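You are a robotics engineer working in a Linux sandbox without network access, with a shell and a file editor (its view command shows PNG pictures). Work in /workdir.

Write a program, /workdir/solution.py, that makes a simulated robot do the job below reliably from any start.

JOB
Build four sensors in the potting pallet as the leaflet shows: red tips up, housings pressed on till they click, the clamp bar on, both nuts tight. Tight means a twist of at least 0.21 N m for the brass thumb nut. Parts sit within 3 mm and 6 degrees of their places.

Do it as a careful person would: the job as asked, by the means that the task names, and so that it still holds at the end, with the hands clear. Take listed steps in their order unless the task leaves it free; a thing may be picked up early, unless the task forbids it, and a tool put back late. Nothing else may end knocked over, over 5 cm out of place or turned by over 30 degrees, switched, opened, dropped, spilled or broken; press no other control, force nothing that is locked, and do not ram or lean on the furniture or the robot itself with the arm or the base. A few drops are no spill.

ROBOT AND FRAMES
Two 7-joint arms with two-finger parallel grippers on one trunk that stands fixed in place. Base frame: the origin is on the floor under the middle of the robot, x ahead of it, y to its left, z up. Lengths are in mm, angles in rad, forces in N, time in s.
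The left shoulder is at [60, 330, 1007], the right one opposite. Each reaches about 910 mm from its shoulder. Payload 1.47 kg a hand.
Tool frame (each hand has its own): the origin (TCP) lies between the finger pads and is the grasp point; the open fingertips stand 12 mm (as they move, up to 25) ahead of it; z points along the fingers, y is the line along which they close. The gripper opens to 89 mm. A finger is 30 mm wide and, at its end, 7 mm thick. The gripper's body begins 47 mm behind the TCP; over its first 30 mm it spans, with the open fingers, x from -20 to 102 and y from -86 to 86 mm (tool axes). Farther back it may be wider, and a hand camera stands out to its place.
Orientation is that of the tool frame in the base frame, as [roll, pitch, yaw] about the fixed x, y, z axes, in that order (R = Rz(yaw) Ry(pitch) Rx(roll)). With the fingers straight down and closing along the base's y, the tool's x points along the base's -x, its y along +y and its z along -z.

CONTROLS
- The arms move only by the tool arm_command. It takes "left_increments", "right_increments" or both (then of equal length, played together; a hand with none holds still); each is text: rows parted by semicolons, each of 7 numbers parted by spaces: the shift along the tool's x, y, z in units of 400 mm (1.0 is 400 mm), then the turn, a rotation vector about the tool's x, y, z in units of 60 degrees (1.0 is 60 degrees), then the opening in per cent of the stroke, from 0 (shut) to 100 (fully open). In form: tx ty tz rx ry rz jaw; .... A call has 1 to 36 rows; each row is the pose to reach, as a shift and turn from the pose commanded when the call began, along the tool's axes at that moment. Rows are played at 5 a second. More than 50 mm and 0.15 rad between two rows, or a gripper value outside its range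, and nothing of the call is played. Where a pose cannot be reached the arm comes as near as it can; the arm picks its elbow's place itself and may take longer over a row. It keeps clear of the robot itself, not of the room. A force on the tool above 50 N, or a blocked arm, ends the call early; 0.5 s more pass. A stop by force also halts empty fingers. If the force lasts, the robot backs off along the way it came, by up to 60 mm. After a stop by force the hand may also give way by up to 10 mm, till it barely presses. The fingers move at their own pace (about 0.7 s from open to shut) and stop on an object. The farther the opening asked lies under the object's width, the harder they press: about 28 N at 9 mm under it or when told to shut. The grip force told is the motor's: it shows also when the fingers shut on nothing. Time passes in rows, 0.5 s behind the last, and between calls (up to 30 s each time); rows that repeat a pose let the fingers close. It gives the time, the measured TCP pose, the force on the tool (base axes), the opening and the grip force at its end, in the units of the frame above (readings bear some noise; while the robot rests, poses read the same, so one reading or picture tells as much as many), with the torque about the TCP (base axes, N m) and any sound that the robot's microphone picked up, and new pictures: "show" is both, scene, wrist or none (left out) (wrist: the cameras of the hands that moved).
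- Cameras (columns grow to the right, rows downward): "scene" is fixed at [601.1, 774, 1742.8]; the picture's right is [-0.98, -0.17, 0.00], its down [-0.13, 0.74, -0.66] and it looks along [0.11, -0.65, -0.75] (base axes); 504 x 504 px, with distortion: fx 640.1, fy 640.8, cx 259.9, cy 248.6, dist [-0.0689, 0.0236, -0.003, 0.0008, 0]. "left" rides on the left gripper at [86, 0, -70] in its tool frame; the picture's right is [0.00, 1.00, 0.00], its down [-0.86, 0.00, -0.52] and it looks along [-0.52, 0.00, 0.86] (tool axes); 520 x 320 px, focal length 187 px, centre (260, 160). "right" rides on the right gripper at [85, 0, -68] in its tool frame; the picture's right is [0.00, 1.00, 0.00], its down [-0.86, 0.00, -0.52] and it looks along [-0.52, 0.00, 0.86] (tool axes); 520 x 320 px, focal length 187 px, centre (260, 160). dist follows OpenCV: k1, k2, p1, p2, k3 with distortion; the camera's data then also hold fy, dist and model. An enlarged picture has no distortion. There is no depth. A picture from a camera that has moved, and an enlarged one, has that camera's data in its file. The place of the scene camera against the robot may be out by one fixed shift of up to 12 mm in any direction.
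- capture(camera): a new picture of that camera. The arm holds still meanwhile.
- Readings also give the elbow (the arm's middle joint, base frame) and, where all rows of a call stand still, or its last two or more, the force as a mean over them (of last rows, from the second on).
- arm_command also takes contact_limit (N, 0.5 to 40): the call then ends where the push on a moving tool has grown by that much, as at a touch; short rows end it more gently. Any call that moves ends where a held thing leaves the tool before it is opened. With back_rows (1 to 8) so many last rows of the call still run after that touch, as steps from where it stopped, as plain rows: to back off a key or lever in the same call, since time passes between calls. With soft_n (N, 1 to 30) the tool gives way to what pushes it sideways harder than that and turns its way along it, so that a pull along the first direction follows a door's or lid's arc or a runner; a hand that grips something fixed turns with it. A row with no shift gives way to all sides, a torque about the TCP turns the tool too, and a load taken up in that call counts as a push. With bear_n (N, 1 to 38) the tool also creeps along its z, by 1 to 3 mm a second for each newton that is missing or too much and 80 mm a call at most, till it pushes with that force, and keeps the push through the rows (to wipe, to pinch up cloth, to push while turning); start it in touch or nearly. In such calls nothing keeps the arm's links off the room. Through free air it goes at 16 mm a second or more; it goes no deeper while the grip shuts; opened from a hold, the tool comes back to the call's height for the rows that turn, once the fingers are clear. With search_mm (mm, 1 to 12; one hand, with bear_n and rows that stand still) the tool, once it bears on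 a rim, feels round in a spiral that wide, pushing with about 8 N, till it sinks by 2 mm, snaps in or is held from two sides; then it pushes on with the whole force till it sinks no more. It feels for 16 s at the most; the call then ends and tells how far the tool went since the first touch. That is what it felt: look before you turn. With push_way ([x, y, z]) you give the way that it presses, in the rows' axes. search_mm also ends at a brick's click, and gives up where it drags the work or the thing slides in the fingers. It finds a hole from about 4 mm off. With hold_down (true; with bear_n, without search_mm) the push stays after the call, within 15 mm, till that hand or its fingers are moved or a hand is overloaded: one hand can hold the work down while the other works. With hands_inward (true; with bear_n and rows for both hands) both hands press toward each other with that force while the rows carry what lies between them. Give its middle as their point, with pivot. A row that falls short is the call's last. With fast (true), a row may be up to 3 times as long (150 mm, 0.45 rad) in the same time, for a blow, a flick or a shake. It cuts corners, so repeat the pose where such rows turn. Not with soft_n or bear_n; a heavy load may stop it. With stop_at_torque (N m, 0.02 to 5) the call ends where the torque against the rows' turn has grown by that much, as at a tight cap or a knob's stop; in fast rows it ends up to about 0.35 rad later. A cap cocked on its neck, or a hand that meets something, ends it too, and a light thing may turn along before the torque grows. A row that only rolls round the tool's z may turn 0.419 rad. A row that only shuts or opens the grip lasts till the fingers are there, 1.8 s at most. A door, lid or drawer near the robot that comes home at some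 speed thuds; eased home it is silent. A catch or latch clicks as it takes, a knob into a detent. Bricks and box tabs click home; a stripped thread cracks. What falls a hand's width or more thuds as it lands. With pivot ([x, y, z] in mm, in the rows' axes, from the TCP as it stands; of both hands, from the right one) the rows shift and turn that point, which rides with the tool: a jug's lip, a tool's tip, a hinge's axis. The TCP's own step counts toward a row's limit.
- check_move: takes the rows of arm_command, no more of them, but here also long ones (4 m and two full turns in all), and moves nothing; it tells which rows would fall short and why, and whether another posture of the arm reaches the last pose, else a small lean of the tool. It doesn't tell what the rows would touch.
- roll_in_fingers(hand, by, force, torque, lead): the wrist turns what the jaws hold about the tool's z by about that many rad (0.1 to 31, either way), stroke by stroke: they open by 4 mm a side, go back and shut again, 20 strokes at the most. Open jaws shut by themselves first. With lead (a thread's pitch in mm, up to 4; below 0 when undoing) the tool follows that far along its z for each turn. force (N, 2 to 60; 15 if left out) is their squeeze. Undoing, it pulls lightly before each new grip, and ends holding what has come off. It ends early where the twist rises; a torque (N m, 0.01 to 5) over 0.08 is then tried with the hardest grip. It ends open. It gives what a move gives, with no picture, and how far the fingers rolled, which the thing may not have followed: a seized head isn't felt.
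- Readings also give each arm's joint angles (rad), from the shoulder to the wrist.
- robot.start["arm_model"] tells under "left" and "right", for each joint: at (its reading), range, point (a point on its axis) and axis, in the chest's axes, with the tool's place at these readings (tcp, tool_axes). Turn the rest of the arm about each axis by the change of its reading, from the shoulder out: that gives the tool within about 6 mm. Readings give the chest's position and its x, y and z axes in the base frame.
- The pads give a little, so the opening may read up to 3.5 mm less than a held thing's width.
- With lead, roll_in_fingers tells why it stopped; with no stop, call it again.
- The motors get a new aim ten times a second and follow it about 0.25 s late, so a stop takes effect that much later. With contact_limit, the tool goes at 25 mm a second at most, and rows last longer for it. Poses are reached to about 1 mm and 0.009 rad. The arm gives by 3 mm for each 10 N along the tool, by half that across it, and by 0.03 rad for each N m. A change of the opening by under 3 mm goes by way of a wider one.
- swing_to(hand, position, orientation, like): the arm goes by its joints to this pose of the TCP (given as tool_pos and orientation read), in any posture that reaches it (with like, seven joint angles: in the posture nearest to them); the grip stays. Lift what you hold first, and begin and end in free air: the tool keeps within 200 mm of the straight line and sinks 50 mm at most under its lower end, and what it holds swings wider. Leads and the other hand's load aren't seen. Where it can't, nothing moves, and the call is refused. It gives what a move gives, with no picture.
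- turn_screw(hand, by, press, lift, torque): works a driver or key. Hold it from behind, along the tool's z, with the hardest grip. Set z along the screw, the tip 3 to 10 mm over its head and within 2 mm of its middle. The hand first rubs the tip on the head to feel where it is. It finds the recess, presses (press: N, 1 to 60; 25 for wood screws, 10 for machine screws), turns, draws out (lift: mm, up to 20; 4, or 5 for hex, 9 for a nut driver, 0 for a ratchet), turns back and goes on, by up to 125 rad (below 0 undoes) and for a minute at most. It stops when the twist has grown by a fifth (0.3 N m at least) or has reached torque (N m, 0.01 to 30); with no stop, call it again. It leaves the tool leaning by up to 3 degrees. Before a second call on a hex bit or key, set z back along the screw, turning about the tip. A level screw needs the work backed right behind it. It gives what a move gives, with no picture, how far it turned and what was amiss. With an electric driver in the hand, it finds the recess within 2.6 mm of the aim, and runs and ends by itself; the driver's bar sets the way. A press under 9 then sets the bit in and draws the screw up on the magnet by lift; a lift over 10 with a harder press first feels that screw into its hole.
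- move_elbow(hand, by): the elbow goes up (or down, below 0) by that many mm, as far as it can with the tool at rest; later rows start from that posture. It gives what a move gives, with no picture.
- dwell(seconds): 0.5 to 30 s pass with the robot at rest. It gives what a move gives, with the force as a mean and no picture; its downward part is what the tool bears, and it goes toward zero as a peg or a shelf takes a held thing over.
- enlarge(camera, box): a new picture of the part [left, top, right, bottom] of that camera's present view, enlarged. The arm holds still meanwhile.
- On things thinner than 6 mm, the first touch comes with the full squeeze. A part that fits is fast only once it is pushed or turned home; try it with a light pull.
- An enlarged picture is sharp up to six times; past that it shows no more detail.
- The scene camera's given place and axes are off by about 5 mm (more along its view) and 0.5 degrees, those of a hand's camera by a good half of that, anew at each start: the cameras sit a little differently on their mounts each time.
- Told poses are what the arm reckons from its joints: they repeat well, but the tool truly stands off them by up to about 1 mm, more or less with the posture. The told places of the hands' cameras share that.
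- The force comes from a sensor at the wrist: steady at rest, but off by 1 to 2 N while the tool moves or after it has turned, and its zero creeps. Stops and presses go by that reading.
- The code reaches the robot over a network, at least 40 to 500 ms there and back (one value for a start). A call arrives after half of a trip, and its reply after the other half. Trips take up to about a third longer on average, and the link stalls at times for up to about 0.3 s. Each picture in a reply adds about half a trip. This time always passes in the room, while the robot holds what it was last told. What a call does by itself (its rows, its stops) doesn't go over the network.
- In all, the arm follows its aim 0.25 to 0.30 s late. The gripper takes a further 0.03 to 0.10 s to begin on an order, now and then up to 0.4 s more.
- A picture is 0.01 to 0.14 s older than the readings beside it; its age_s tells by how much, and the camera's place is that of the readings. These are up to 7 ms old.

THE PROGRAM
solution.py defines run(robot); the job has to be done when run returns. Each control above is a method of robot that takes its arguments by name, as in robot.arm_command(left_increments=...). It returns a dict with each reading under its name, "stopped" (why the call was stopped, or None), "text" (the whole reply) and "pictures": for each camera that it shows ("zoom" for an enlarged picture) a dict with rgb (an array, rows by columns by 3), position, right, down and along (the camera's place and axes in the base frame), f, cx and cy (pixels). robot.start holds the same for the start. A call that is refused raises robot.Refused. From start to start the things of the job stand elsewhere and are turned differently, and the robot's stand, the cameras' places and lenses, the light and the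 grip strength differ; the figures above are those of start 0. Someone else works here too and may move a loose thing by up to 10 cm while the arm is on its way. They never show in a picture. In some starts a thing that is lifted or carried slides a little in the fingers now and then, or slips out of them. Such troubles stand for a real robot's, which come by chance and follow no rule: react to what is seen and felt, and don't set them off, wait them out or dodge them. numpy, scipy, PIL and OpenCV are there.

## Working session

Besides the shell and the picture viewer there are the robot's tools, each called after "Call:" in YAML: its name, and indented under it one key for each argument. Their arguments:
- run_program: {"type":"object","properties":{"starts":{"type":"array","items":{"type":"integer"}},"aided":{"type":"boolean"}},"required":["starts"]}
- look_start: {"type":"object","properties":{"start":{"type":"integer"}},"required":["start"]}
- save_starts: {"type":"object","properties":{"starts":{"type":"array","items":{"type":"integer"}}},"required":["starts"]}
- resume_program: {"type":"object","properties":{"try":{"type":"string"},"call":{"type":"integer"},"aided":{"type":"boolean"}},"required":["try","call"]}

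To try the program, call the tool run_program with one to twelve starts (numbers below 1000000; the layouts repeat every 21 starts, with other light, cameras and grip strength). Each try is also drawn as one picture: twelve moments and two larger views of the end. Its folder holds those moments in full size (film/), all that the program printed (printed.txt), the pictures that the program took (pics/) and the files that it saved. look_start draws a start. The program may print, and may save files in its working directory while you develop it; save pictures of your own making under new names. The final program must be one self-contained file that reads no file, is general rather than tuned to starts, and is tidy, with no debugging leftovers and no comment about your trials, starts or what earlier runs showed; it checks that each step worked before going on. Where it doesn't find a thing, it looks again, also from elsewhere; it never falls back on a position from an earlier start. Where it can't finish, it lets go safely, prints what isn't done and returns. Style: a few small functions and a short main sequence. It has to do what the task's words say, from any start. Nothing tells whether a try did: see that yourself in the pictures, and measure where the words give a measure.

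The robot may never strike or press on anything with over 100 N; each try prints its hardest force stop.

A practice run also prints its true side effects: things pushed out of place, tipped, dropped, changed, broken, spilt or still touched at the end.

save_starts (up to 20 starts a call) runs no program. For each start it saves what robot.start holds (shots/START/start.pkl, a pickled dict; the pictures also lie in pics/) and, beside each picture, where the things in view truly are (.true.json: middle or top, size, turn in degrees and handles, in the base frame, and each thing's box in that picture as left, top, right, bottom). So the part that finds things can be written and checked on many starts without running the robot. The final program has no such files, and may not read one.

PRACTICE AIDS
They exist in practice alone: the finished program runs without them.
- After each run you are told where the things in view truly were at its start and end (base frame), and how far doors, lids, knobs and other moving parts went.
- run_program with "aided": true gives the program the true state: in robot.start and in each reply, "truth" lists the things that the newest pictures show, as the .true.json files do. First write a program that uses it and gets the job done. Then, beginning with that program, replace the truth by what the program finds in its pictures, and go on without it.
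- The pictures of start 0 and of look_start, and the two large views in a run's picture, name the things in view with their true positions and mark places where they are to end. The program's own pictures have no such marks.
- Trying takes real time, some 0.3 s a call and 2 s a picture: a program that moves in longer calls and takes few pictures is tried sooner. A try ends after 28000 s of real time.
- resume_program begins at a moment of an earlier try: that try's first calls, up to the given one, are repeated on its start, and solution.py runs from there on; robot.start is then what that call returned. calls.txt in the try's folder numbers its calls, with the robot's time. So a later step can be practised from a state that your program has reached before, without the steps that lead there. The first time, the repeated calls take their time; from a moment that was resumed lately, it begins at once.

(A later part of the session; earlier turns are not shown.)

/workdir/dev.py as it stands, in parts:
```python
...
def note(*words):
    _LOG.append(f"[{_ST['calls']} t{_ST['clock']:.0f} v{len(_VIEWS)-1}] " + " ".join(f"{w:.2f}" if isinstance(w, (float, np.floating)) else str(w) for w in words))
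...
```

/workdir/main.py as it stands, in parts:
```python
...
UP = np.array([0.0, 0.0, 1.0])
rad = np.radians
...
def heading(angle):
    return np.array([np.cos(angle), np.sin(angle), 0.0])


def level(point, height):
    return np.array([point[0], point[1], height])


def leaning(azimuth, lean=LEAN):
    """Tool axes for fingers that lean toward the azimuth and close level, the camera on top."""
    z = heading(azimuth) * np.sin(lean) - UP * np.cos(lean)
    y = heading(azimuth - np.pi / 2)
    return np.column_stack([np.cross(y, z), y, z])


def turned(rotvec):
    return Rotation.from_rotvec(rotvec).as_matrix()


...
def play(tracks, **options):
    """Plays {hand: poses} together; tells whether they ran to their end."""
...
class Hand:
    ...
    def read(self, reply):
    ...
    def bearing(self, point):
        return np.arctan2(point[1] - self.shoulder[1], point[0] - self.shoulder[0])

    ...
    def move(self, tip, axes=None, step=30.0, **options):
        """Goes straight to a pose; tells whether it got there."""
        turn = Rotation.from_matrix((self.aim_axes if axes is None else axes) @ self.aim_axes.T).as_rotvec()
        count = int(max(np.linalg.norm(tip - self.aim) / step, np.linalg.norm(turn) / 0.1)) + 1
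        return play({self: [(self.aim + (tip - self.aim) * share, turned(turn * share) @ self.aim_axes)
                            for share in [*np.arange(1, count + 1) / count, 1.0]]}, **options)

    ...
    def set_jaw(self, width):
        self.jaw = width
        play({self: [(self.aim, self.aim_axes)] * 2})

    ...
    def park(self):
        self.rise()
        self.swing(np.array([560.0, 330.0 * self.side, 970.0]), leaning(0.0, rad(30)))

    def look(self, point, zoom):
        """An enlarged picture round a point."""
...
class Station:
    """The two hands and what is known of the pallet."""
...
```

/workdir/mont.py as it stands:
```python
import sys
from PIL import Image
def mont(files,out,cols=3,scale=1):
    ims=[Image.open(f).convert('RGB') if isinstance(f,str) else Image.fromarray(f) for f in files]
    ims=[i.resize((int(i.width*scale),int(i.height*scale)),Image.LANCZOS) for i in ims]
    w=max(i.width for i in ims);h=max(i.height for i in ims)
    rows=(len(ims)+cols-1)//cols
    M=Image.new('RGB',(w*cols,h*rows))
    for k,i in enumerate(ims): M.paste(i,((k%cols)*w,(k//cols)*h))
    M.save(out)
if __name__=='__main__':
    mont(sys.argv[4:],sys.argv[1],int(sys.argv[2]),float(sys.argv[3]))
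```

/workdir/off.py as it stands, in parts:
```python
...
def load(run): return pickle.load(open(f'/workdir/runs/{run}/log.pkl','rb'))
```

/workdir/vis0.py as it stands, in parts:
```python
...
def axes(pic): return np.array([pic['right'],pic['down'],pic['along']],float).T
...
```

```bash
cd /workdir && sed -n 318,368p main.py; cat dev.py; cat dev.sh; grep -n "def insert" -A90 main_v1.py
```

```text
        if reply["stopped"]:
            return False
    return True


def shift(hands, ways, step, **options):
    """Shifts hands together, each by its own way."""
    count = int(np.linalg.norm(ways, axis=1).max() / step) + 1
    shares = [*np.arange(1, count + 1) / count, 1.0]
    return play({hand: [(hand.aim + way * share, hand.aim_axes) for share in shares]
                 for hand, way in zip(hands, ways)}, **options)


class Hand:
    """One arm. Poses are the place of the finger tip and the tool's axes."""

    def __init__(self, robot, name):
        self.robot, self.name = robot, name
        self.side = 1 if name == "left" else -1
        self.shoulder = SHOULDER * [1, self.side, 1]
        self.lens = {key: robot.start["pictures"][name][key] for key in ("f", "cx", "cy")}
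        self.mount = np.zeros(6)
        self.snapped = False
        self.read(robot.start)
        self.aim, self.aim_axes, self.jaw = self.tip, self.axes, 89.0

    def read(self, reply):
        self.tcp = np.array(reply[self.name + "_tool_pos"], float)
        self.axes = Rotation.from_euler("xyz", reply[self.name + "_orientation"]).as_matrix()
        self.tip = self.tcp + self.axes @ TIP
        self.force = np.array(reply[self.name + "_ft_force"], float)
        self.torque = np.array(reply[self.name + "_wrist_torque"], float)
        self.opening = reply[self.name + "_opening"]
        self.snapped |= any(line.startswith("heard") and ("snap" in line or "click" in line)
                            for line in reply.get("text", "").splitlines())

    def bearing(self, point):
        return np.arctan2(point[1] - self.shoulder[1], point[0] - self.shoulder[0])

    def reaches(self, tip, axes):
        """Whether the wrist then lies within the stretched arm's length from the shoulder."""
        way = tip - axes @ (TIP + [0, 0, 247]) - self.shoulder
        ahead = way @ axes[:, 2]
        return np.hypot(np.sqrt(way @ way - ahead ** 2) - 76, ahead) < 646.5

    def rows(self, poses):
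        lines = []
        for tip, axes in poses:
            way = self.aim_axes.T @ (tip - axes @ TIP - self.aim) + TIP
            turn = Rotation.from_matrix(self.aim_axes.T @ axes).as_rotvec()
            numbers = [*way / 400, *turn / rad(60), min(self.jaw / 0.89, 100)]


# ---- development overlay
import pickle as _pk, sys as _sys, traceback as _tb, re as _re
np.set_printoptions(precision=2, suppress=True, linewidth=250, legacy="1.25")
_LOG, _VIEWS, _ST = [], [], {"clock": 0, "calls": 0}
def note(*words):
    _LOG.append(f"[{_ST['calls']} t{_ST['clock']:.0f} v{len(_VIEWS)-1}] " + " ".join(f"{w:.2f}" if isinstance(w, (float, np.floating)) else str(w) for w in words))
_look = Hand.look
def _logged_look(self, point, zoom):
    v = _look(self, point, zoom)
    p = {k: v.picture[k] for k in ("f", "cx", "cy")}
    p["png"] = cv2.imencode(".png", v.picture["rgb"], [cv2.IMWRITE_PNG_COMPRESSION, 1])[1].tobytes()
    _VIEWS.append(dict(pic=p, tcp=v.tcp, axes=v.axes, mount=self.mount.copy(), hand=self.name, point=np.array(point), by=_sys._getframe(1).f_code.co_name, opening=self.opening))
    return v
Hand.look = _logged_look
class _Spy:
    def __init__(self, robot): self._r = robot; self.start = robot.start; self.Refused = robot.Refused
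    def __getattr__(self, name):
        f = getattr(self._r, name)
        def g(**kw):
            r = f(**kw); _ST["calls"] += 1; _ST["clock"] = r.get("clock", _ST["clock"])
            if name != "enlarge":
                for l in r["text"].split("\n"):
                    if not _re.match(r"(clock|chest|(left|right)(_| joints allow))", l) and "changed by as much" not in l and l.strip(): note("  >>", name, l[:330])
            return r
        return g
_run = run
def run(robot):
    try:
        (globals().get("trial") or _run)(_Spy(robot))
    except Exception:
        _LOG.append(_tb.format_exc()); print(_LOG[-1][-400:])
    open("log.txt", "w").write("\n".join(_LOG) + "\n")
    _pk.dump(_VIEWS, open("views.pkl", "wb"))
#!/bin/bash
cd /workdir; cat main.py dev.py $1 > solution.py; python3 -m py_compile solution.py
440:def insert(station, hand, part, colour, along):
441-    station.track_pallet(hand, along, station.axes_at(hand, along))
442-    nest = station.pallet.at(along)
443-    below = part.height - part.depth
444-    hand.move(level(nest, CLEAR))
445-    hand.move(level(nest, part.entry + below + 8), step=15)
446-    offset = in_hand(hand, part, colour)
447-    hand.move(level(nest - offset, part.entry + below + 4))
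448-    zero = hand.force
449-    free = hand.move(level(hand.aim, part.seat + below), step=1.5, contact_limit=8)
450-    note("lowered", free, hand.tip + offset - level(nest, part.seat + part.height), hand.force - zero)
451-    hand.move(hand.aim - UP * 5, step=1.5)
452-    note("inserted", hand.tip + offset - level(nest, part.seat + part.height), hand.tip[2] - part.seat - below, hand.force - zero)
453-    if part is HOUSING:
454-        press(hand, 36)
455-        note("pressed", hand.tip + offset - level(nest, part.seat + part.height))
456-    hand.move(level(hand.aim, hand.tip[2]), step=5)
457-    hand.set_jaw(part.width + 9)
458-    hand.move(hand.aim + UP * part.depth, step=6)
459-    hand.rise()
460-
461-
462-def load(station, hand, parts):
463-    centre = np.array([680.0, 285.0 * hand.side, DECK])
464-    views = survey(hand, centre)
465-    for part in parts:
466-        used = []
467-        for along in NESTS[::-hand.side]:
468-            colour = {FOOT: "grey", CORE: "red"}.get(part) or station.colours[along]
469-            found = candidates(views, part, colour, centre, [part.tray + part.height])
470-            note("candidates", part.name, colour, [(round(float(s), 2), p[:2].round().tolist()) for s, p in found])
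471-            guess = next(p for _, p in found if all(np.linalg.norm(p - u) > 10 for u in used))
472-            used.append(guess)
473-            pick(hand, part, colour, guess, hand.bearing(guess))
474-            insert(station, hand, part, colour, along)
475-    hand.park()
476-
477-
478-def run(robot):
479-    station = Station(robot)
480-    station.left.park()
481-    station.right.park()
482-    for hand, parts in ((station.right, ()), (station.left, ())):
483-        station.pallet = calibrate(hand)
484-        hand.park()
485-    load(station, station.left, (FOOT, CORE))
486-    load(station, station.right, (COIL, HOUSING))
```

```bash
cd /workdir; cat ov.py; ls runs/014_start1 runs/014_start1/film runs/014_start1/pics | head -80; tail -30 runs/014_start1/printed.txt
```

```text
import pickle,numpy as np,cv2,glob,sys
from mont import mont
import main
from main import *
np.set_printoptions(precision=2,suppress=True,linewidth=200,legacy='1.25')
def views(run):
    out=[]
    for e in pickle.load(open(f'/workdir/runs/{run}/views.pkl','rb')):
        p=dict(e['pic']);p['rgb']=cv2.imdecode(np.frombuffer(p['png'],np.uint8),1)
        v=View(p,e['tcp'],e['axes'],e['mount']);v.e=e;v.tip=e['tcp']+e['axes']@TIP;out.append(v)
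    return out
if __name__=='__main__':
    V=views(sys.argv[1]);mont([V[int(i)].picture['rgb'] for i in sys.argv[4:]],'/tmp/m.png',int(sys.argv[2]),float(sys.argv[3]))
def profile(v,c,rmax=15):
    r=np.arange(1,rmax,0.1);a=np.linspace(0,2*np.pi,120,endpoint=False)
    P=c+np.stack([r[:,None]*np.cos(a),r[:,None]*np.sin(a),0*r[:,None]*a],-1)
    im=cv2.remap(v.picture['rgb'].astype(np.float32),(v.pixel(P)-.5).astype(np.float32),None,cv2.INTER_LINEAR)
    g=np.linalg.norm(np.gradient(np.log(im+20),axis=0),axis=-1);g=(g/(g+0.05)).mean(1)
    return [(round(r[i],1),round(float(g[i]),2)) for i in range(2,len(r)-2) if g[i]==g[i-2:i+3].max() and g[i]>0.3]
runs/014_start1:
calls.txt
film
film.png
log.txt
pics
printed.txt
solution.py
views.pkl

runs/014_start1/film:
00_0s.png
01_22s.png
02_50s.png
03_68s.png
04_93s.png
05_114s.png
06_144s.png
07_169s.png
08_212s.png
09_254s.png
10_317s.png
11_374s.png

runs/014_start1/pics:
000_left.json
000_left.png
000_right.json
000_right.png
000_scene.json
000_scene.png
006_zoom.json
006_zoom.png
010_zoom.json
010_zoom.png
013_zoom.json
013_zoom.png
017_zoom.json
017_zoom.png
020_zoom.json
020_zoom.png
024_zoom.json
024_zoom.png
029_zoom.json
029_zoom.png
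032_zoom.json
032_zoom.png
036_zoom.json
036_zoom.png
040_zoom.json
040_zoom.png
043_zoom.json
043_zoom.png
047_zoom.json
047_zoom.png
052_zoom.json
052_zoom.png
057_zoom.json
057_zoom.png
078_zoom.json
078_zoom.png
079_zoom.json
079_zoom.png
084_zoom.json
084_zoom.png
085_zoom.json
085_zoom.png
095_zoom.json
095_zoom.png
100_zoom.json
100_zoom.png
103_zoom.json
103_zoom.png
108_zoom.json
108_zoom.png
116_zoom.json
116_zoom.png
120_zoom.json
120_zoom.png
135_zoom.json
```

```bash
cd /workdir && cat runs/014_start1/printed.txt | tail; tail -25 runs/014_start1/calls.txt | cut -c1-250; python3 ov.py 014_start1 3 0.9 23 24 25 26 27 28
```

```text
173 327.1 s arm_command
174 330.9 s arm_command
175 332.2 s arm_command
176 336.0 s arm_command
177 337.5 s arm_command
178 341.3 s arm_command
179 342.6 s arm_command
180 346.4 s arm_command
181 347.6 s arm_command
182 351.5 s arm_command
183 352.7 s arm_command
184 356.7 s arm_command
185 358.0 s arm_command
186 360.7 s arm_command
187 361.7 s arm_command
188 362.8 s arm_command
189 363.8 s arm_command
190 364.9 s arm_command
191 365.9 s arm_command
192 366.9 s arm_command
193 368.2 s arm_command
194 369.4 s arm_command
195 369.5 s enlarge
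196 370.8 s arm_command
197 373.7 s swing_to
```

View /tmp/m.png

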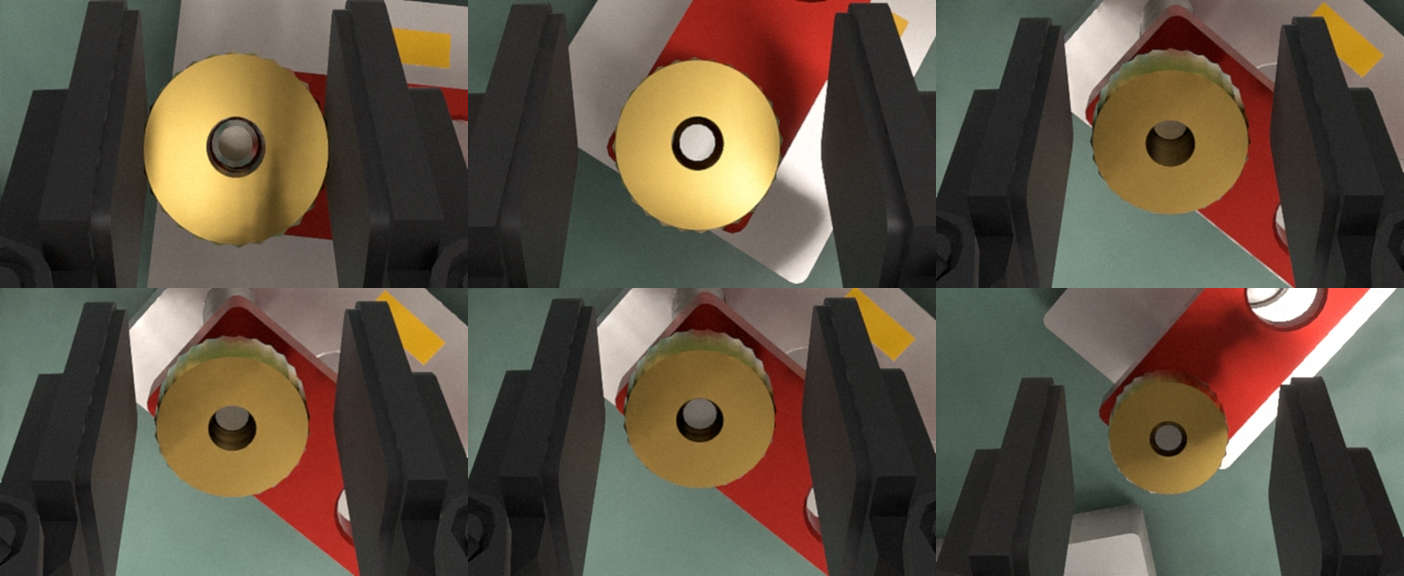

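View /workdir/runs/014_start1/film.png

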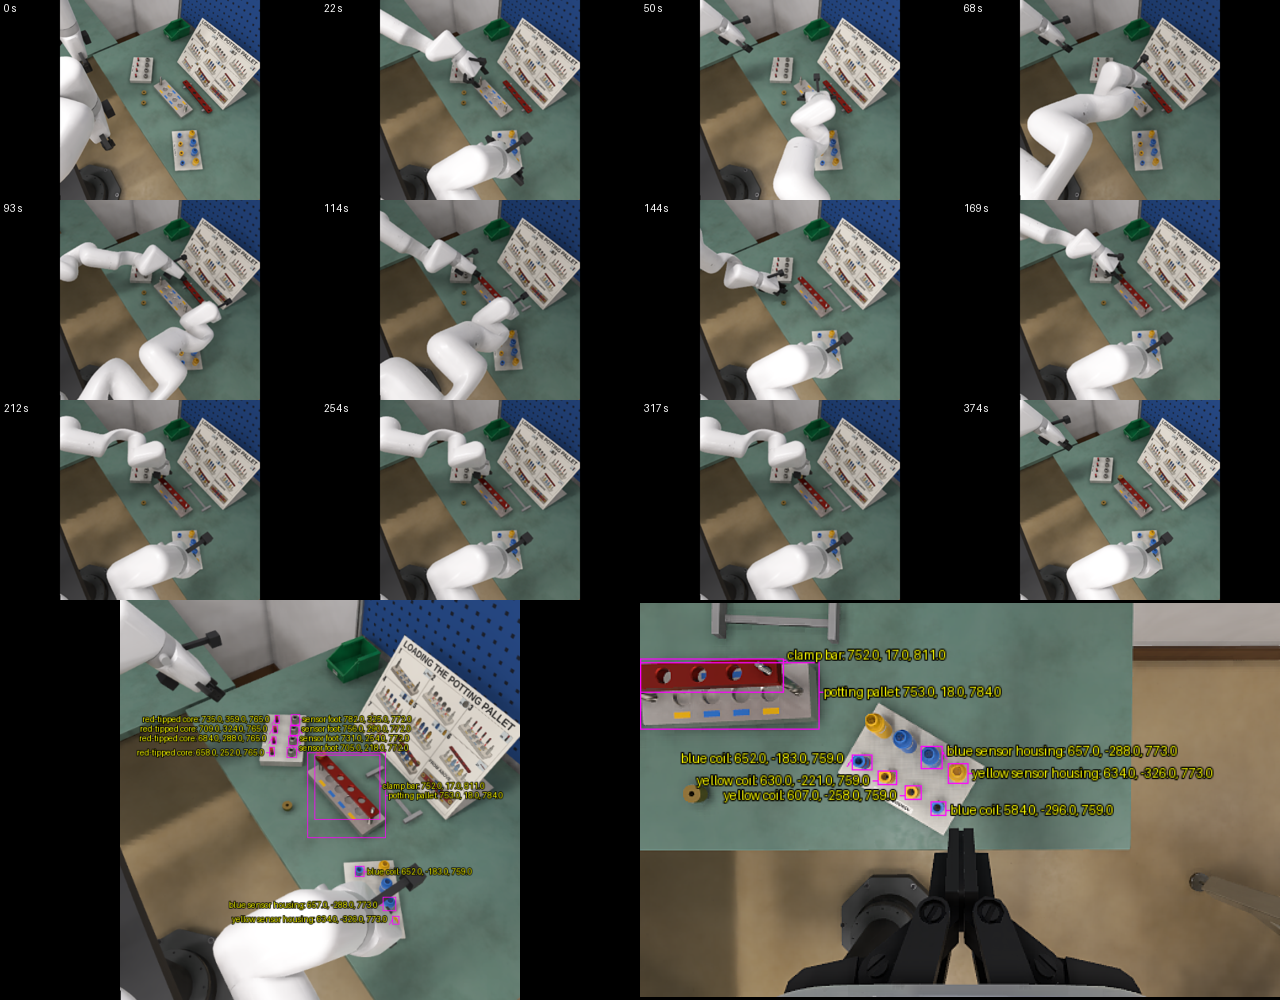

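```bash
cd /workdir
ls shots/1/pics shots/1 | head -20; python3 -c "
import json,glob
for f in glob.glob('shots/1/**/*.true.json',recursive=True):
    d=json.load(open(f)); print(f,[ (t.get('name'),) for t in (d if isinstance(d,list) else d.get('things',d))][:30])
"
cat >> dev.py <<'E'
def resumed(robot, mounts=None):
    robot.start["pictures"] = {n: dict(f=187.3, cx=260.0, cy=160.0) for n in ("left", "right")}
    st = Station(robot)
    for h, m in zip(st.hands, mounts or ()): h.mount = np.array(m); h.jaw = h.opening
    return st
E
cat > t5.py <<'E'
def turn(hand, centre, angle, drop=0.0, step=0.14, **options):
    count = int(abs(angle) / step) + 1
    return play({hand: [(centre + turned(UP*angle*k) @ (hand.aim - centre) - UP*drop*k, turned(UP*angle*k) @ hand.aim_axes) for k in [*np.arange(1, count+1)/count, 1.0, 1.0, 1.0]]}, **options)
def twist(hand, centre):
    return (hand.torque + np.cross((hand.tcp - centre)/1000, hand.force))[2]
def trial(robot):
    st = resumed(robot, [[-0.49,-1.11,-2.2,-0.23,-0.25,0.17],[0.95,-1.39,-0.17,0.31,-0.01,0.53]])
    h = st.left; h.jaw = 0
    stud = np.array([748.9,125.5,760])
    def say(w): note(w, "az %.1f" % np.degrees(np.arctan2(h.axes[1,2], h.axes[0,2])), h.tip - h.aim, h.force, twist(h, stud), h.opening)
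    turn(h, stud, -rad(56)); say("pre")
    for k in range(32):
        turn(h, stud, -rad(2)); say("a")
    h.set_jaw(38); turn(h, stud, rad(70)); h.set_jaw(0); say("regrip")
    for k in range(14):
        turn(h, stud, -rad(1)); say("b")
    h.set_jaw(38); h.move(h.aim + h.aim_axes[:, 0]*[-1,-1,0]*8 - UP*0); h.set_jaw(0); say("regrip mid")
    for k in range(14):
        turn(h, stud, -rad(1)); say("c")
    h.set_jaw(38); h.set_jaw(0); say("regrip")
    for k in range(14):
        turn(h, stud, rad(1)); say("undo")
    h.set_jaw(38); h.move(h.aim + UP*30); h.park()
E
./dev.sh t5.py
```

```text
shots/1:
pics
start.pkl

shots/1/pics:
000_left.json
000_left.png
000_left.true.json
000_right.json
000_right.png
000_right.true.json
000_scene.json
000_scene.png
000_scene.true.json
shots/1/pics/000_scene.true.json [('potting pallet',), ('sensor foot',), ('red-tipped core',), ('yellow coil',), ('sensor foot',), ('red-tipped core',), ('blue coil',), ('sensor foot',), ('red-tipped core',), ('blue coil',), ('sensor foot',), ('red-tipped core',), ('yellow coil',), ('clamp bar',), ('yellow sensor housing',), ('blue sensor housing',)]
shots/1/pics/000_right.true.json [('potting pallet',), ('sensor foot',), ('red-tipped core',), ('yellow coil',), ('sensor foot',), ('red-tipped core',), ('blue coil',), ('sensor foot',), ('red-tipped core',), ('blue coil',), ('sensor foot',), ('red-tipped core',), ('yellow coil',), ('clamp bar',), ('yellow sensor housing',), ('blue sensor housing',)]
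shots/1/pics/000_left.true.json [('potting pallet',), ('sensor foot',), ('red-tipped core',), ('yellow coil',), ('sensor foot',), ('red-tipped core',), ('blue coil',), ('sensor foot',), ('red-tipped core',), ('blue coil',), ('sensor foot',), ('red-tipped core',), ('yellow coil',), ('clamp bar',), ('yellow sensor housing',), ('blue sensor housing',)]
```

Call:
resume_program:
  try: "014_start1"
  call: 185

```text
start 1: the program ran to its end; ended at 486 s after 87 calls; force stops 0; side effects: none; picture: runs/015_start1/film.png
truly, at the start (base frame, mm): potting pallet middle [753.0, 17.0, 784.0], turned -88.0 degrees; sensor foot middle [782.0, 325.0, 772.0], turned -126.0 degrees; red-tipped core middle [735.0, 359.0, 765.0], turned -126.0 degrees; yellow coil middle [630.0, -221.0, 759.0], turned -121.0 degrees; sensor foot middle [756.0, 290.0, 772.0], turned -126.0 degrees; red-tipped core middle [709.0, 324.0, 765.0], turned -126.0 degrees; blue coil middle [652.0, -183.0, 759.0], turned -121.0 degrees; sensor foot middle [731.0, 254.0, 772.0], turned -126.0 degrees; red-tipped core middle [684.0, 288.0, 765.0], turned -126.0 degrees; blue coil middle [584.0, -296.0, 759.0], turned -121.0 degrees; sensor foot middle [705.0, 218.0, 772.0], turned -126.0 degrees; red-tipped core middle [658.0, 252.0, 765.0], turned -126.0 degrees; yellow coil middle [607.0, -258.0, 759.0], turned -121.0 degrees; clamp bar middle [872.0, -49.0, 756.0], turned -93.0 degrees; yellow sensor housing middle [634.0, -326.0, 773.0], turned -121.0 degrees; blue sensor housing middle [657.0, -288.0, 773.0], turned -121.0 degrees
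truly, at the end (base frame, mm): potting pallet middle [753.0, 18.0, 784.0], turned -88.0 degrees; sensor foot middle [782.0, 325.0, 772.0], turned -126.0 degrees; red-tipped core middle [735.0, 359.0, 765.0], turned -126.0 degrees; yellow coil middle [630.0, -221.0, 759.0], turned -121.0 degrees; sensor foot middle [756.0, 290.0, 772.0], turned -126.0 degrees; red-tipped core middle [709.0, 324.0, 765.0], turned -126.0 degrees; blue coil middle [652.0, -183.0, 759.0], turned -121.0 degrees; sensor foot middle [731.0, 254.0, 772.0], turned -126.0 degrees; red-tipped core middle [684.0, 288.0, 765.0], turned -126.0 degrees; blue coil middle [584.0, -296.0, 759.0], turned -121.0 degrees; sensor foot middle [705.0, 218.0, 772.0], turned -126.0 degrees; red-tipped core middle [658.0, 252.0, 765.0], turned -126.0 degrees; yellow coil middle [607.0, -258.0, 759.0], turned -121.0 degrees; clamp bar middle [752.0, 17.0, 811.0], turned -88.0 degrees; yellow sensor housing middle [634.0, -326.0, 773.0], turned -121.0 degrees; blue sensor housing middle [657.0, -288.0, 773.0], turned -121.0 degrees
```

```bash
cd /workdir && cat runs/015_start1/log.txt | sed 's/ v-1//' | cut -c1-110
```

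```text
[1 t361] pre az -12.6 [-0.1  -0.4  -0.11] [-2.9  2.2 -0.1] 0.06 27.30
[2 t362] a az -14.2 [-0.12 -0.44 -0.11] [-0.4  0.6  0.2] 0.06 27.30
[3 t364] a az -16.4 [-0.12 -0.52 -0.11] [-0.5 -0.3  0. ] 0.11 27.30
[4 t365] a az -18.5 [-0.14 -0.47 -0.11] [-0.5 -0.5  0.3] 0.14 26.90
[5 t366] a az -20.1 [-0.01 -0.55 -0.11] [-0.4 -0.7  0. ] 0.13 27.30
[6 t368] a az -22.3 [-0.01 -0.54 -0.11] [-0.8 -0.5  0.5] 0.18 27.30
[7 t369] a az -24.2 [ 0.16 -0.59 -0.12] [-0.5 -0.6  0.1] 0.16 27.30
[8 t371] a az -26.3 [ 0.14 -0.63 -0.12] [-0.6 -0.8  0.7] 0.19 27.30
[9 t372] a az -28.9 [ 0.23 -0.71 -0.12] [ 0.8 -1.4  0.1] 0.20 27.30
[10 t374] a az -31.0 [ 0.2  -0.79 -0.1 ] [-0.2 -1.   0.1] 0.21 27.70
[11 t375] a az -32.4 [ 0.41 -0.89 -0.11] [-0.6 -1.1  0. ] 0.20 27.70
[12 t376] a az -35.2 [ 0.73 -1.15 -0.12] [ 0.9 -2.5  0.1] 0.15 27.70
[13 t378] a az -36.3 [ 0.39 -0.94 -0.19] [ 0.3 -2.9  0.2] 0.18 28.10
[14 t379] a az -38.7 [ 0.48 -1.09 -0.2 ] [-1.2 -2.4  0.4] 0.16 28.10
[15 t381] a az -40.8 [ 0.22 -0.92 -0.2 ] [-2.1 -2.3  0.3] 0.15 28.10
[16 t382] a az -42.8 [ 0.42 -1.11 -0.2 ] [-1.6 -2.2  0.3] 0.12 28.10
[17 t384] a az -44.7 [ 0.08 -0.83 -0.2 ] [-1.5 -2.   0.7] 0.11 28.10
[18 t385] a az -47.0 [ 0.16 -0.93 -0.2 ] [-1.7 -2.4  1. ] 0.06 28.10
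[19 t387] a az -48.7 [ 0.27 -1.12 -0.3 ] [-1.6 -1.9  0.2] 0.05 27.70
[20 t388] a az -51.2 [ 0.26 -1.21 -0.3 ] [-1.9 -2.2  1. ] 0.01 27.70
[21 t390] a az -52.0 [-0.05 -0.77 -0.39] [-1.7 -1.8  0.8] -0.01 27.70
[22 t391] a az -54.2 [-0.07 -0.59 -0.59] [-1.4 -2.4  0.1] 0.10 27.30
[23 t392] a az -56.5 [-0.03 -0.72 -0.59] [-2.  -2.5  0.4] 0.14 27.30
[24 t394] a az -58.7 [-0.02 -0.87 -0.6 ] [-1.3 -2.8  0. ] 0.23 27.30
[25 t395] a az -61.2 [ 0.14 -1.08 -0.6 ] [-0.9 -2.8  0.7] 0.28 27.30
[26 t397] a az -62.4 [ 0.05 -1.03 -0.58] [-2.7 -2.8  0.4] 0.25 27.70
[27 t398] a az -65.6 [ 0.13 -1.09 -0.69] [-3.7 -3.   0.9] 0.25 27.70
[28 t400] a az -66.7 [ 0.11 -1.11 -0.71] [-3.2 -2.6  0.4] 0.22 27.70
[29 t401] a az -69.0 [ 0.02 -0.87 -0.79] [-3.6 -2.4  0.9] 0.17 28.10
[30 t402] a az -71.1 [-0.15 -0.69 -0.79] [-3.5 -2.3  0.9] 0.15 28.10
[31 t404] a az -73.0 [-0.04 -0.39 -0.9 ] [-4.3 -1.6  0.9] 0.14 28.10
[32 t405] a az -75.1 [-0.17  0.01 -0.9 ] [-3.7 -1.7  1. ] 0.13 28.10
[33 t407] a az -77.0 [-0.17 -0.25 -0.8 ] [-0.4 -2.7  0.1] 0.10 28.10
[36 t412] regrip az -7.0 [ 0.93 -0.09  0.2 ] [-0.2 -1.6  0.2] 0.01 27.70
[37 t414] b az -7.3 [ 0.92 -0.14  0.2 ] [-0.6 -0.9  1.5] 0.20 27.70
[38 t415] b az -9.2 [ 1.16 -0.3   0.19] [ 1.  -0.9  2.7] 0.23 27.70
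[39 t417] b az -9.9 [ 1.04 -0.32  0.17] [ 2.6 -1.9  2.3] 0.20 28.10
[40 t418] b az -10.6 [ 1.02 -0.25  0.08] [ 0.4 -1.2  2.8] 0.19 28.10
[41 t420] b az -12.2 [ 1.18 -0.35  0.08] [ 0.4 -1.2  2.5] 0.16 28.10
[42 t421] b az -12.1 [ 1.09 -0.24 -0.01] [ 0.2 -1.3  3. ] 0.15 28.10
[43 t422] b az -13.1 [ 0.94 -0.28 -0.02] [ 2.3 -2.7  1.5] 0.14 28.10
[44 t424] b az -14.7 [ 0.97 -0.28 -0.11] [-0.5 -2.5  1.6] 0.15 28.10
[45 t425] b az -15.8 [ 0.78 -0.24 -0.12] [ 1.2 -3.3  0.8] 0.08 28.10
[46 t427] b az -16.6 [ 0.95 -0.38 -0.03] [-0.6 -2.8  1.2] 0.09 28.10
[47 t428] b az -17.8 [ 0.74 -0.32 -0.03] [ 0.5 -4.4  0. ] 0.14 28.10
[48 t430] b az -18.5 [ 0.83 -0.32  0.02] [-0.6 -3.2  0. ] 0.09 28.10
[49 t431] b az -19.5 [ 0.8  -0.33 -0.11] [-1.1 -2.9  0.9] 0.08 28.10
[50 t432] b az -20.6 [ 0.84 -0.53 -0.  ] [-0.4 -2.8  0.3] 0.08 27.70
[53 t436] regrip mid az -20.9 [ 0.23  0.22 -0.31] [-0.3 -1.8  0.4] 0.02 27.70
[54 t438] c az -22.1 [ 0.42  0.18 -0.3 ] [-0.8 -2.8  0.5] 0.10 27.70
[55 t439] c az -23.3 [ 0.57  0.02 -0.31] [-0.9 -2.4  0. ] 0.04 27.70
[56 t441] c az -23.5 [ 0.72 -0.24 -0.31] [-1.  -2.2  0.2] 0.01 27.70
[57 t442] c az -24.7 [ 0.53 -0.15 -0.32] [ 0.3 -3.1  0.1] -0.05 27.70
[58 t444] c az -25.9 [ 0.52 -0.21 -0.32] [-0.9 -3.   0.6] -0.01 27.70
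[59 t445] c az -26.9 [ 0.69 -0.32 -0.32] [-1.  -2.9  0.3] -0.00 27.30
[60 t446] c az -27.7 [ 0.52 -0.32 -0.33] [ 0.4 -3.3  0.2] -0.00 27.30
[61 t448] c az -28.2 [ 0.67 -0.44 -0.24] [ 0.8 -3.3  0.2] 0.06 27.30
[62 t449] c az -29.9 [ 0.49 -0.33 -0.1 ] [-1.4 -3.3  0.1] 0.15 27.30
[63 t451] c az -30.5 [ 0.62 -0.43 -0.22] [ 0.8 -4.2  0.3] 0.16 27.30
[64 t452] c az -31.6 [ 0.45 -0.35 -0.23] [ 0.6 -3.6 -0.2] 0.17 27.30
[65 t454] c az -32.4 [ 0.51 -0.39 -0.12] [-1.1 -2.7  0.7] 0.20 27.30
[66 t455] c az -33.1 [ 0.41 -0.4  -0.14] [ 0.7 -4.   0.5] 0.22 27.30
[67 t456] c az -35.0 [ 0.38 -0.43 -0.09] [-2.  -3.1  0.6] 0.24 27.30
[69 t460] regrip az -34.3 [ 0.01 -0.03 -0.39] [-2.2 -1.8  0.4] 0.02 27.70
[70 t461] undo az -33.9 [ 0.05 -0.02 -0.39] [-1.4 -2.1  0.3] 0.01 27.30
[71 t462] undo az -33.3 [-0.08  0.08 -0.48] [-1.6 -2.2  0.5] -0.02 27.30
[72 t464] undo az -31.6 [ 0.06  0.1  -0.48] [-1.6 -2.1  0.1] -0.11 27.30
[73 t465] undo az -31.3 [ 0.11  0.02 -0.48] [-1.6 -2.4  0.2] -0.08 27.30
[74 t467] undo az -30.5 [ 0.11  0.08 -0.48] [-1.8 -2.1  0.3] -0.09 26.90
[75 t468] undo az -29.2 [ 0.12  0.   -0.48] [-1.5 -1.9  0.6] -0.13 27.30
[76 t470] undo az -28.7 [ 0.26  0.07 -0.48] [-1.9 -2.2  0.2] -0.11 27.30
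[77 t471] undo az -27.4 [ 0.2  -0.16 -0.58] [-1.8 -2.6  0.5] -0.21 27.30
[78 t472] undo az -25.7 [ 0.22 -0.08 -0.59] [-1.5 -2.6  0.2] -0.22 27.30
[79 t474] undo az -25.4 [ 0.14  0.01 -0.58] [-2.3 -2.5  0.1] -0.25 27.30
[80 t475] undo az -24.3 [ 0.28 -0.1  -0.58] [-2.  -2.3 -0.1] -0.17 27.70
[81 t477] undo az -22.8 [ 0.29 -0.03 -0.69] [-2.  -2.7  0.2] -0.18 27.70
[82 t478] undo az -21.9 [ 0.32 -0.05 -0.69] [-2.5 -3.  -0.1] -0.16 27.70
[83 t480] undo az -20.8 [ 0.31  0.   -0.58] [-1.4 -2.4 -0.1] -0.16 27.70
```

```bash
cd /workdir
cat > t6.py <<'E'
def turn(hand, centre, angle, drop=0.0, step=0.14, **options):
    count = int(abs(angle) / step) + 1
    return play({hand: [(centre + turned(UP*angle*k) @ (hand.aim - centre) - UP*drop*k, turned(UP*angle*k) @ hand.aim_axes) for k in [*np.arange(1, count+1)/count, 1.0, 1.0]]}, **options)
def twist(hand, centre):
    return (hand.torque + np.cross((hand.tcp - centre)/1000, hand.force))[2]
def trial(robot):
    st = resumed(robot, [[-0.49,-1.11,-2.2,-0.23,-0.25,0.17],[0.95,-1.39,-0.17,0.31,-0.01,0.53]])
    h = st.left; h.jaw = 0
    stud = np.array([748.9,125.5,760]); az = h.bearing(stud) + rad(25)
    turn(h, stud, -rad(90))
    for lean, back in ((20, 5), (20, 14), (10, 14), (3, 14.8)):
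        def regrip():
            h.set_jaw(38); h.move(level(h.aim, 822)); 
            turn(h, stud, az - np.arctan2(-h.aim_axes[0,1], h.aim_axes[1,1]) - np.pi + 2*np.pi*(az - np.arctan2(-h.aim_axes[0,1], h.aim_axes[1,1]) < 0))
            h.move(level(stud, 816.5) - heading(az)*back, leaning(az, rad(lean))); h.set_jaw(0)
        regrip(); out = []; z = twist(h, stud)
        for k in range(17):
            turn(h, stud, -rad(2)); out.append(f"{twist(h, stud):.2f}/{h.opening}")
        note(lean, back, "zero", z, h.tip - h.aim, h.force, *out)
        for step in (0.035, 0.14):
            for thr in (0.28, 0.33, 0.38, 0.45):
                regrip()
                free = turn(h, stud, -rad(65), step=step, stop_at_torque=thr)
                note(lean, back, step, thr, "STOP" if not free else "free", twist(h, stud))
                if free: break
    regrip(); h.set_jaw(38)
    for tq in (0.25, 0.3, 0.4):
        r = robot.roll_in_fingers(hand="left", by=1.5, force=28, torque=tq, lead=1.25); h.read(r); note(tq, twist(h, stud))
    h.aim, h.aim_axes = h.tip, h.axes
    h.move(h.aim + UP*30); h.look(level(stud, 828), 2); h.park()
E
./dev.sh t6.py
```

```text
(no output)
```

Call:
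resume_program:
  try: "014_start1"
  call: 185

```text
start 1: the program ran to its end; ended at 753 s after 246 calls; force stops 0; side effects: none; picture: runs/016_start1/film.png
truly, at the start (base frame, mm): potting pallet middle [753.0, 17.0, 784.0], turned -88.0 degrees; sensor foot middle [782.0, 325.0, 772.0], turned -126.0 degrees; red-tipped core middle [735.0, 359.0, 765.0], turned -126.0 degrees; yellow coil middle [630.0, -221.0, 759.0], turned -121.0 degrees; sensor foot middle [756.0, 290.0, 772.0], turned -126.0 degrees; red-tipped core middle [709.0, 324.0, 765.0], turned -126.0 degrees; blue coil middle [652.0, -183.0, 759.0], turned -121.0 degrees; sensor foot middle [731.0, 254.0, 772.0], turned -126.0 degrees; red-tipped core middle [684.0, 288.0, 765.0], turned -126.0 degrees; blue coil middle [584.0, -296.0, 759.0], turned -121.0 degrees; sensor foot middle [705.0, 218.0, 772.0], turned -126.0 degrees; red-tipped core middle [658.0, 252.0, 765.0], turned -126.0 degrees; yellow coil middle [607.0, -258.0, 759.0], turned -121.0 degrees; clamp bar middle [872.0, -49.0, 756.0], turned -93.0 degrees; yellow sensor housing middle [634.0, -326.0, 773.0], turned -121.0 degrees; blue sensor housing middle [657.0, -288.0, 773.0], turned -121.0 degrees
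truly, at the end (base frame, mm): potting pallet middle [751.0, 19.0, 784.0], turned -87.0 degrees; sensor foot middle [782.0, 325.0, 772.0], turned -126.0 degrees; red-tipped core middle [735.0, 359.0, 765.0], turned -126.0 degrees; yellow coil middle [630.0, -221.0, 759.0], turned -121.0 degrees; sensor foot middle [756.0, 290.0, 772.0], turned -126.0 degrees; red-tipped core middle [709.0, 324.0, 765.0], turned -126.0 degrees; blue coil middle [652.0, -183.0, 759.0], turned -121.0 degrees; sensor foot middle [731.0, 254.0, 772.0], turned -126.0 degrees; red-tipped core middle [684.0, 288.0, 765.0], turned -126.0 degrees; blue coil middle [584.0, -296.0, 759.0], turned -121.0 degrees; sensor foot middle [705.0, 218.0, 772.0], turned -126.0 degrees; red-tipped core middle [658.0, 252.0, 765.0], turned -126.0 degrees; yellow coil middle [607.0, -258.0, 759.0], turned -121.0 degrees; clamp bar middle [751.0, 18.0, 811.0], turned -87.0 degrees; yellow sensor housing middle [634.0, -326.0, 773.0], turned -121.0 degrees; blue sensor housing middle [657.0, -288.0, 773.0], turned -121.0 degrees
```

```bash
cd /workdir && cat runs/016_start1/log.txt | sed 's/ v-1//' | grep -v "torque grew by the amount" | cut -c1-400
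```

```text
[23 t390] 20 5 zero -0.04 [ 0.22 -0.33 -0.28] [ 1.1 -1.9  0. ] 0.01/27.3 0.07/27.3 0.17/27.3 0.20/27.3 0.22/27.3 0.21/27.7 0.17/27.7 0.19/27.7 0.14/28.1 0.15/28.1 0.10/28.1 0.12/28.1 0.09/28.1 0.06/27.7 0.07/27.7 -0.04/27.7 0.07/27.3
[29 t399] 20 5 0.04 0.28 STOP -0.17
[35 t407] 20 5 0.04 0.33 STOP -0.17
[41 t419] 20 5 0.04 0.38 STOP -0.02
[47 t436] 20 5 0.04 0.45 free 0.10
[53 t445] 20 5 0.14 0.28 STOP -0.07
[59 t454] 20 5 0.14 0.33 free 0.04
[81 t483] 20 14 zero 0.10 [-0.24 -0.87 -0.24] [-1.7 -2.7  0.2] 0.08/28.1 0.04/27.7 0.01/27.7 0.00/27.3 0.09/27.3 0.13/27.3 0.19/27.3 0.23/27.3 0.30/27.7 0.23/27.7 0.24/27.7 0.22/28.1 0.18/28.1 0.15/28.1 0.12/28.1 0.13/28.1 0.10/27.7
[87 t493] 20 14 0.04 0.28 STOP -0.01
[93 t501] 20 14 0.04 0.33 STOP -0.02
[99 t514] 20 14 0.04 0.38 STOP 0.05
[105 t530] 20 14 0.04 0.45 free 0.02
[111 t539] 20 14 0.14 0.28 STOP 0.04
[117 t548] 20 14 0.14 0.33 free -0.02
[139 t578] 10 14 zero 0.06 [-4.28  2.47  0.15] [-1.3  3.3  0.7] 0.02/27.7 0.02/27.7 -0.05/27.7 0.00/27.3 0.17/27.3 0.19/27.3 0.25/27.3 0.25/27.7 0.14/27.7 0.21/27.7 0.22/28.1 0.12/28.1 0.13/28.1 0.15/28.1 0.03/28.1 0.03/27.7 0.03/27.7
[145 t586] 10 14 0.04 0.28 STOP -0.12
[151 t596] 10 14 0.04 0.33 STOP 0.13
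[157 t612] 10 14 0.04 0.38 free 0.07
[163 t621] 10 14 0.14 0.28 STOP 0.12
[169 t630] 10 14 0.14 0.33 STOP 0.01
[175 t642] 10 14 0.14 0.38 free 0.10
[197 t671] 3 14.80 zero 0.11 [-8.58  2.53  1.2 ] [-0.3 -0.6 -0.4] 0.15/28.1 0.10/28.1 0.10/28.1 0.07/28.1 0.03/27.7 -0.01/27.7 0.02/27.3 0.11/27.3 0.23/27.3 0.28/27.3 0.36/27.7 0.24/27.7 0.22/27.7 0.25/28.1 0.22/28.1 0.15/28.1 0.09/28.1
[203 t681] 3 14.80 0.04 0.28 STOP -0.02
[209 t696] 3 14.80 0.04 0.33 free 0.09
[215 t706] 3 14.80 0.14 0.28 STOP 0.00
[221 t714] 3 14.80 0.14 0.33 STOP -0.01
[227 t723]   >> arm_command stopped in row 4 (left hand): the held thing left the tool; the commanded pose is now the measured one
[227 t723] 3 14.80 0.14 0.38 STOP 0.02
[233 t732] 3 14.80 0.14 0.45 free -0.01
[240 t743]   >> roll_in_fingers fingers rolled: 0.0
[240 t743]   >> roll_in_fingers strokes: 0
[240 t743]   >> roll_in_fingers stopped: the jaws are shut, and hold nothing
[240 t743] 0.25 0.01
[241 t746]   >> roll_in_fingers fingers rolled: 0.0
[241 t746]   >> roll_in_fingers strokes: 0
[241 t746]   >> roll_in_fingers stopped: the jaws are shut, and hold nothing
[241 t746] 0.30 0.00
[242 t748]   >> roll_in_fingers fingers rolled: 0.0
[242 t748]   >> roll_in_fingers strokes: 0
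[242 t748]   >> roll_in_fingers stopped: the jaws are shut, and hold nothing
[242 t748] 0.40 0.00
```

```bash
cd /workdir && python3 ov.py 016_start1 1 1.2 0
```

```text
(no output)
```

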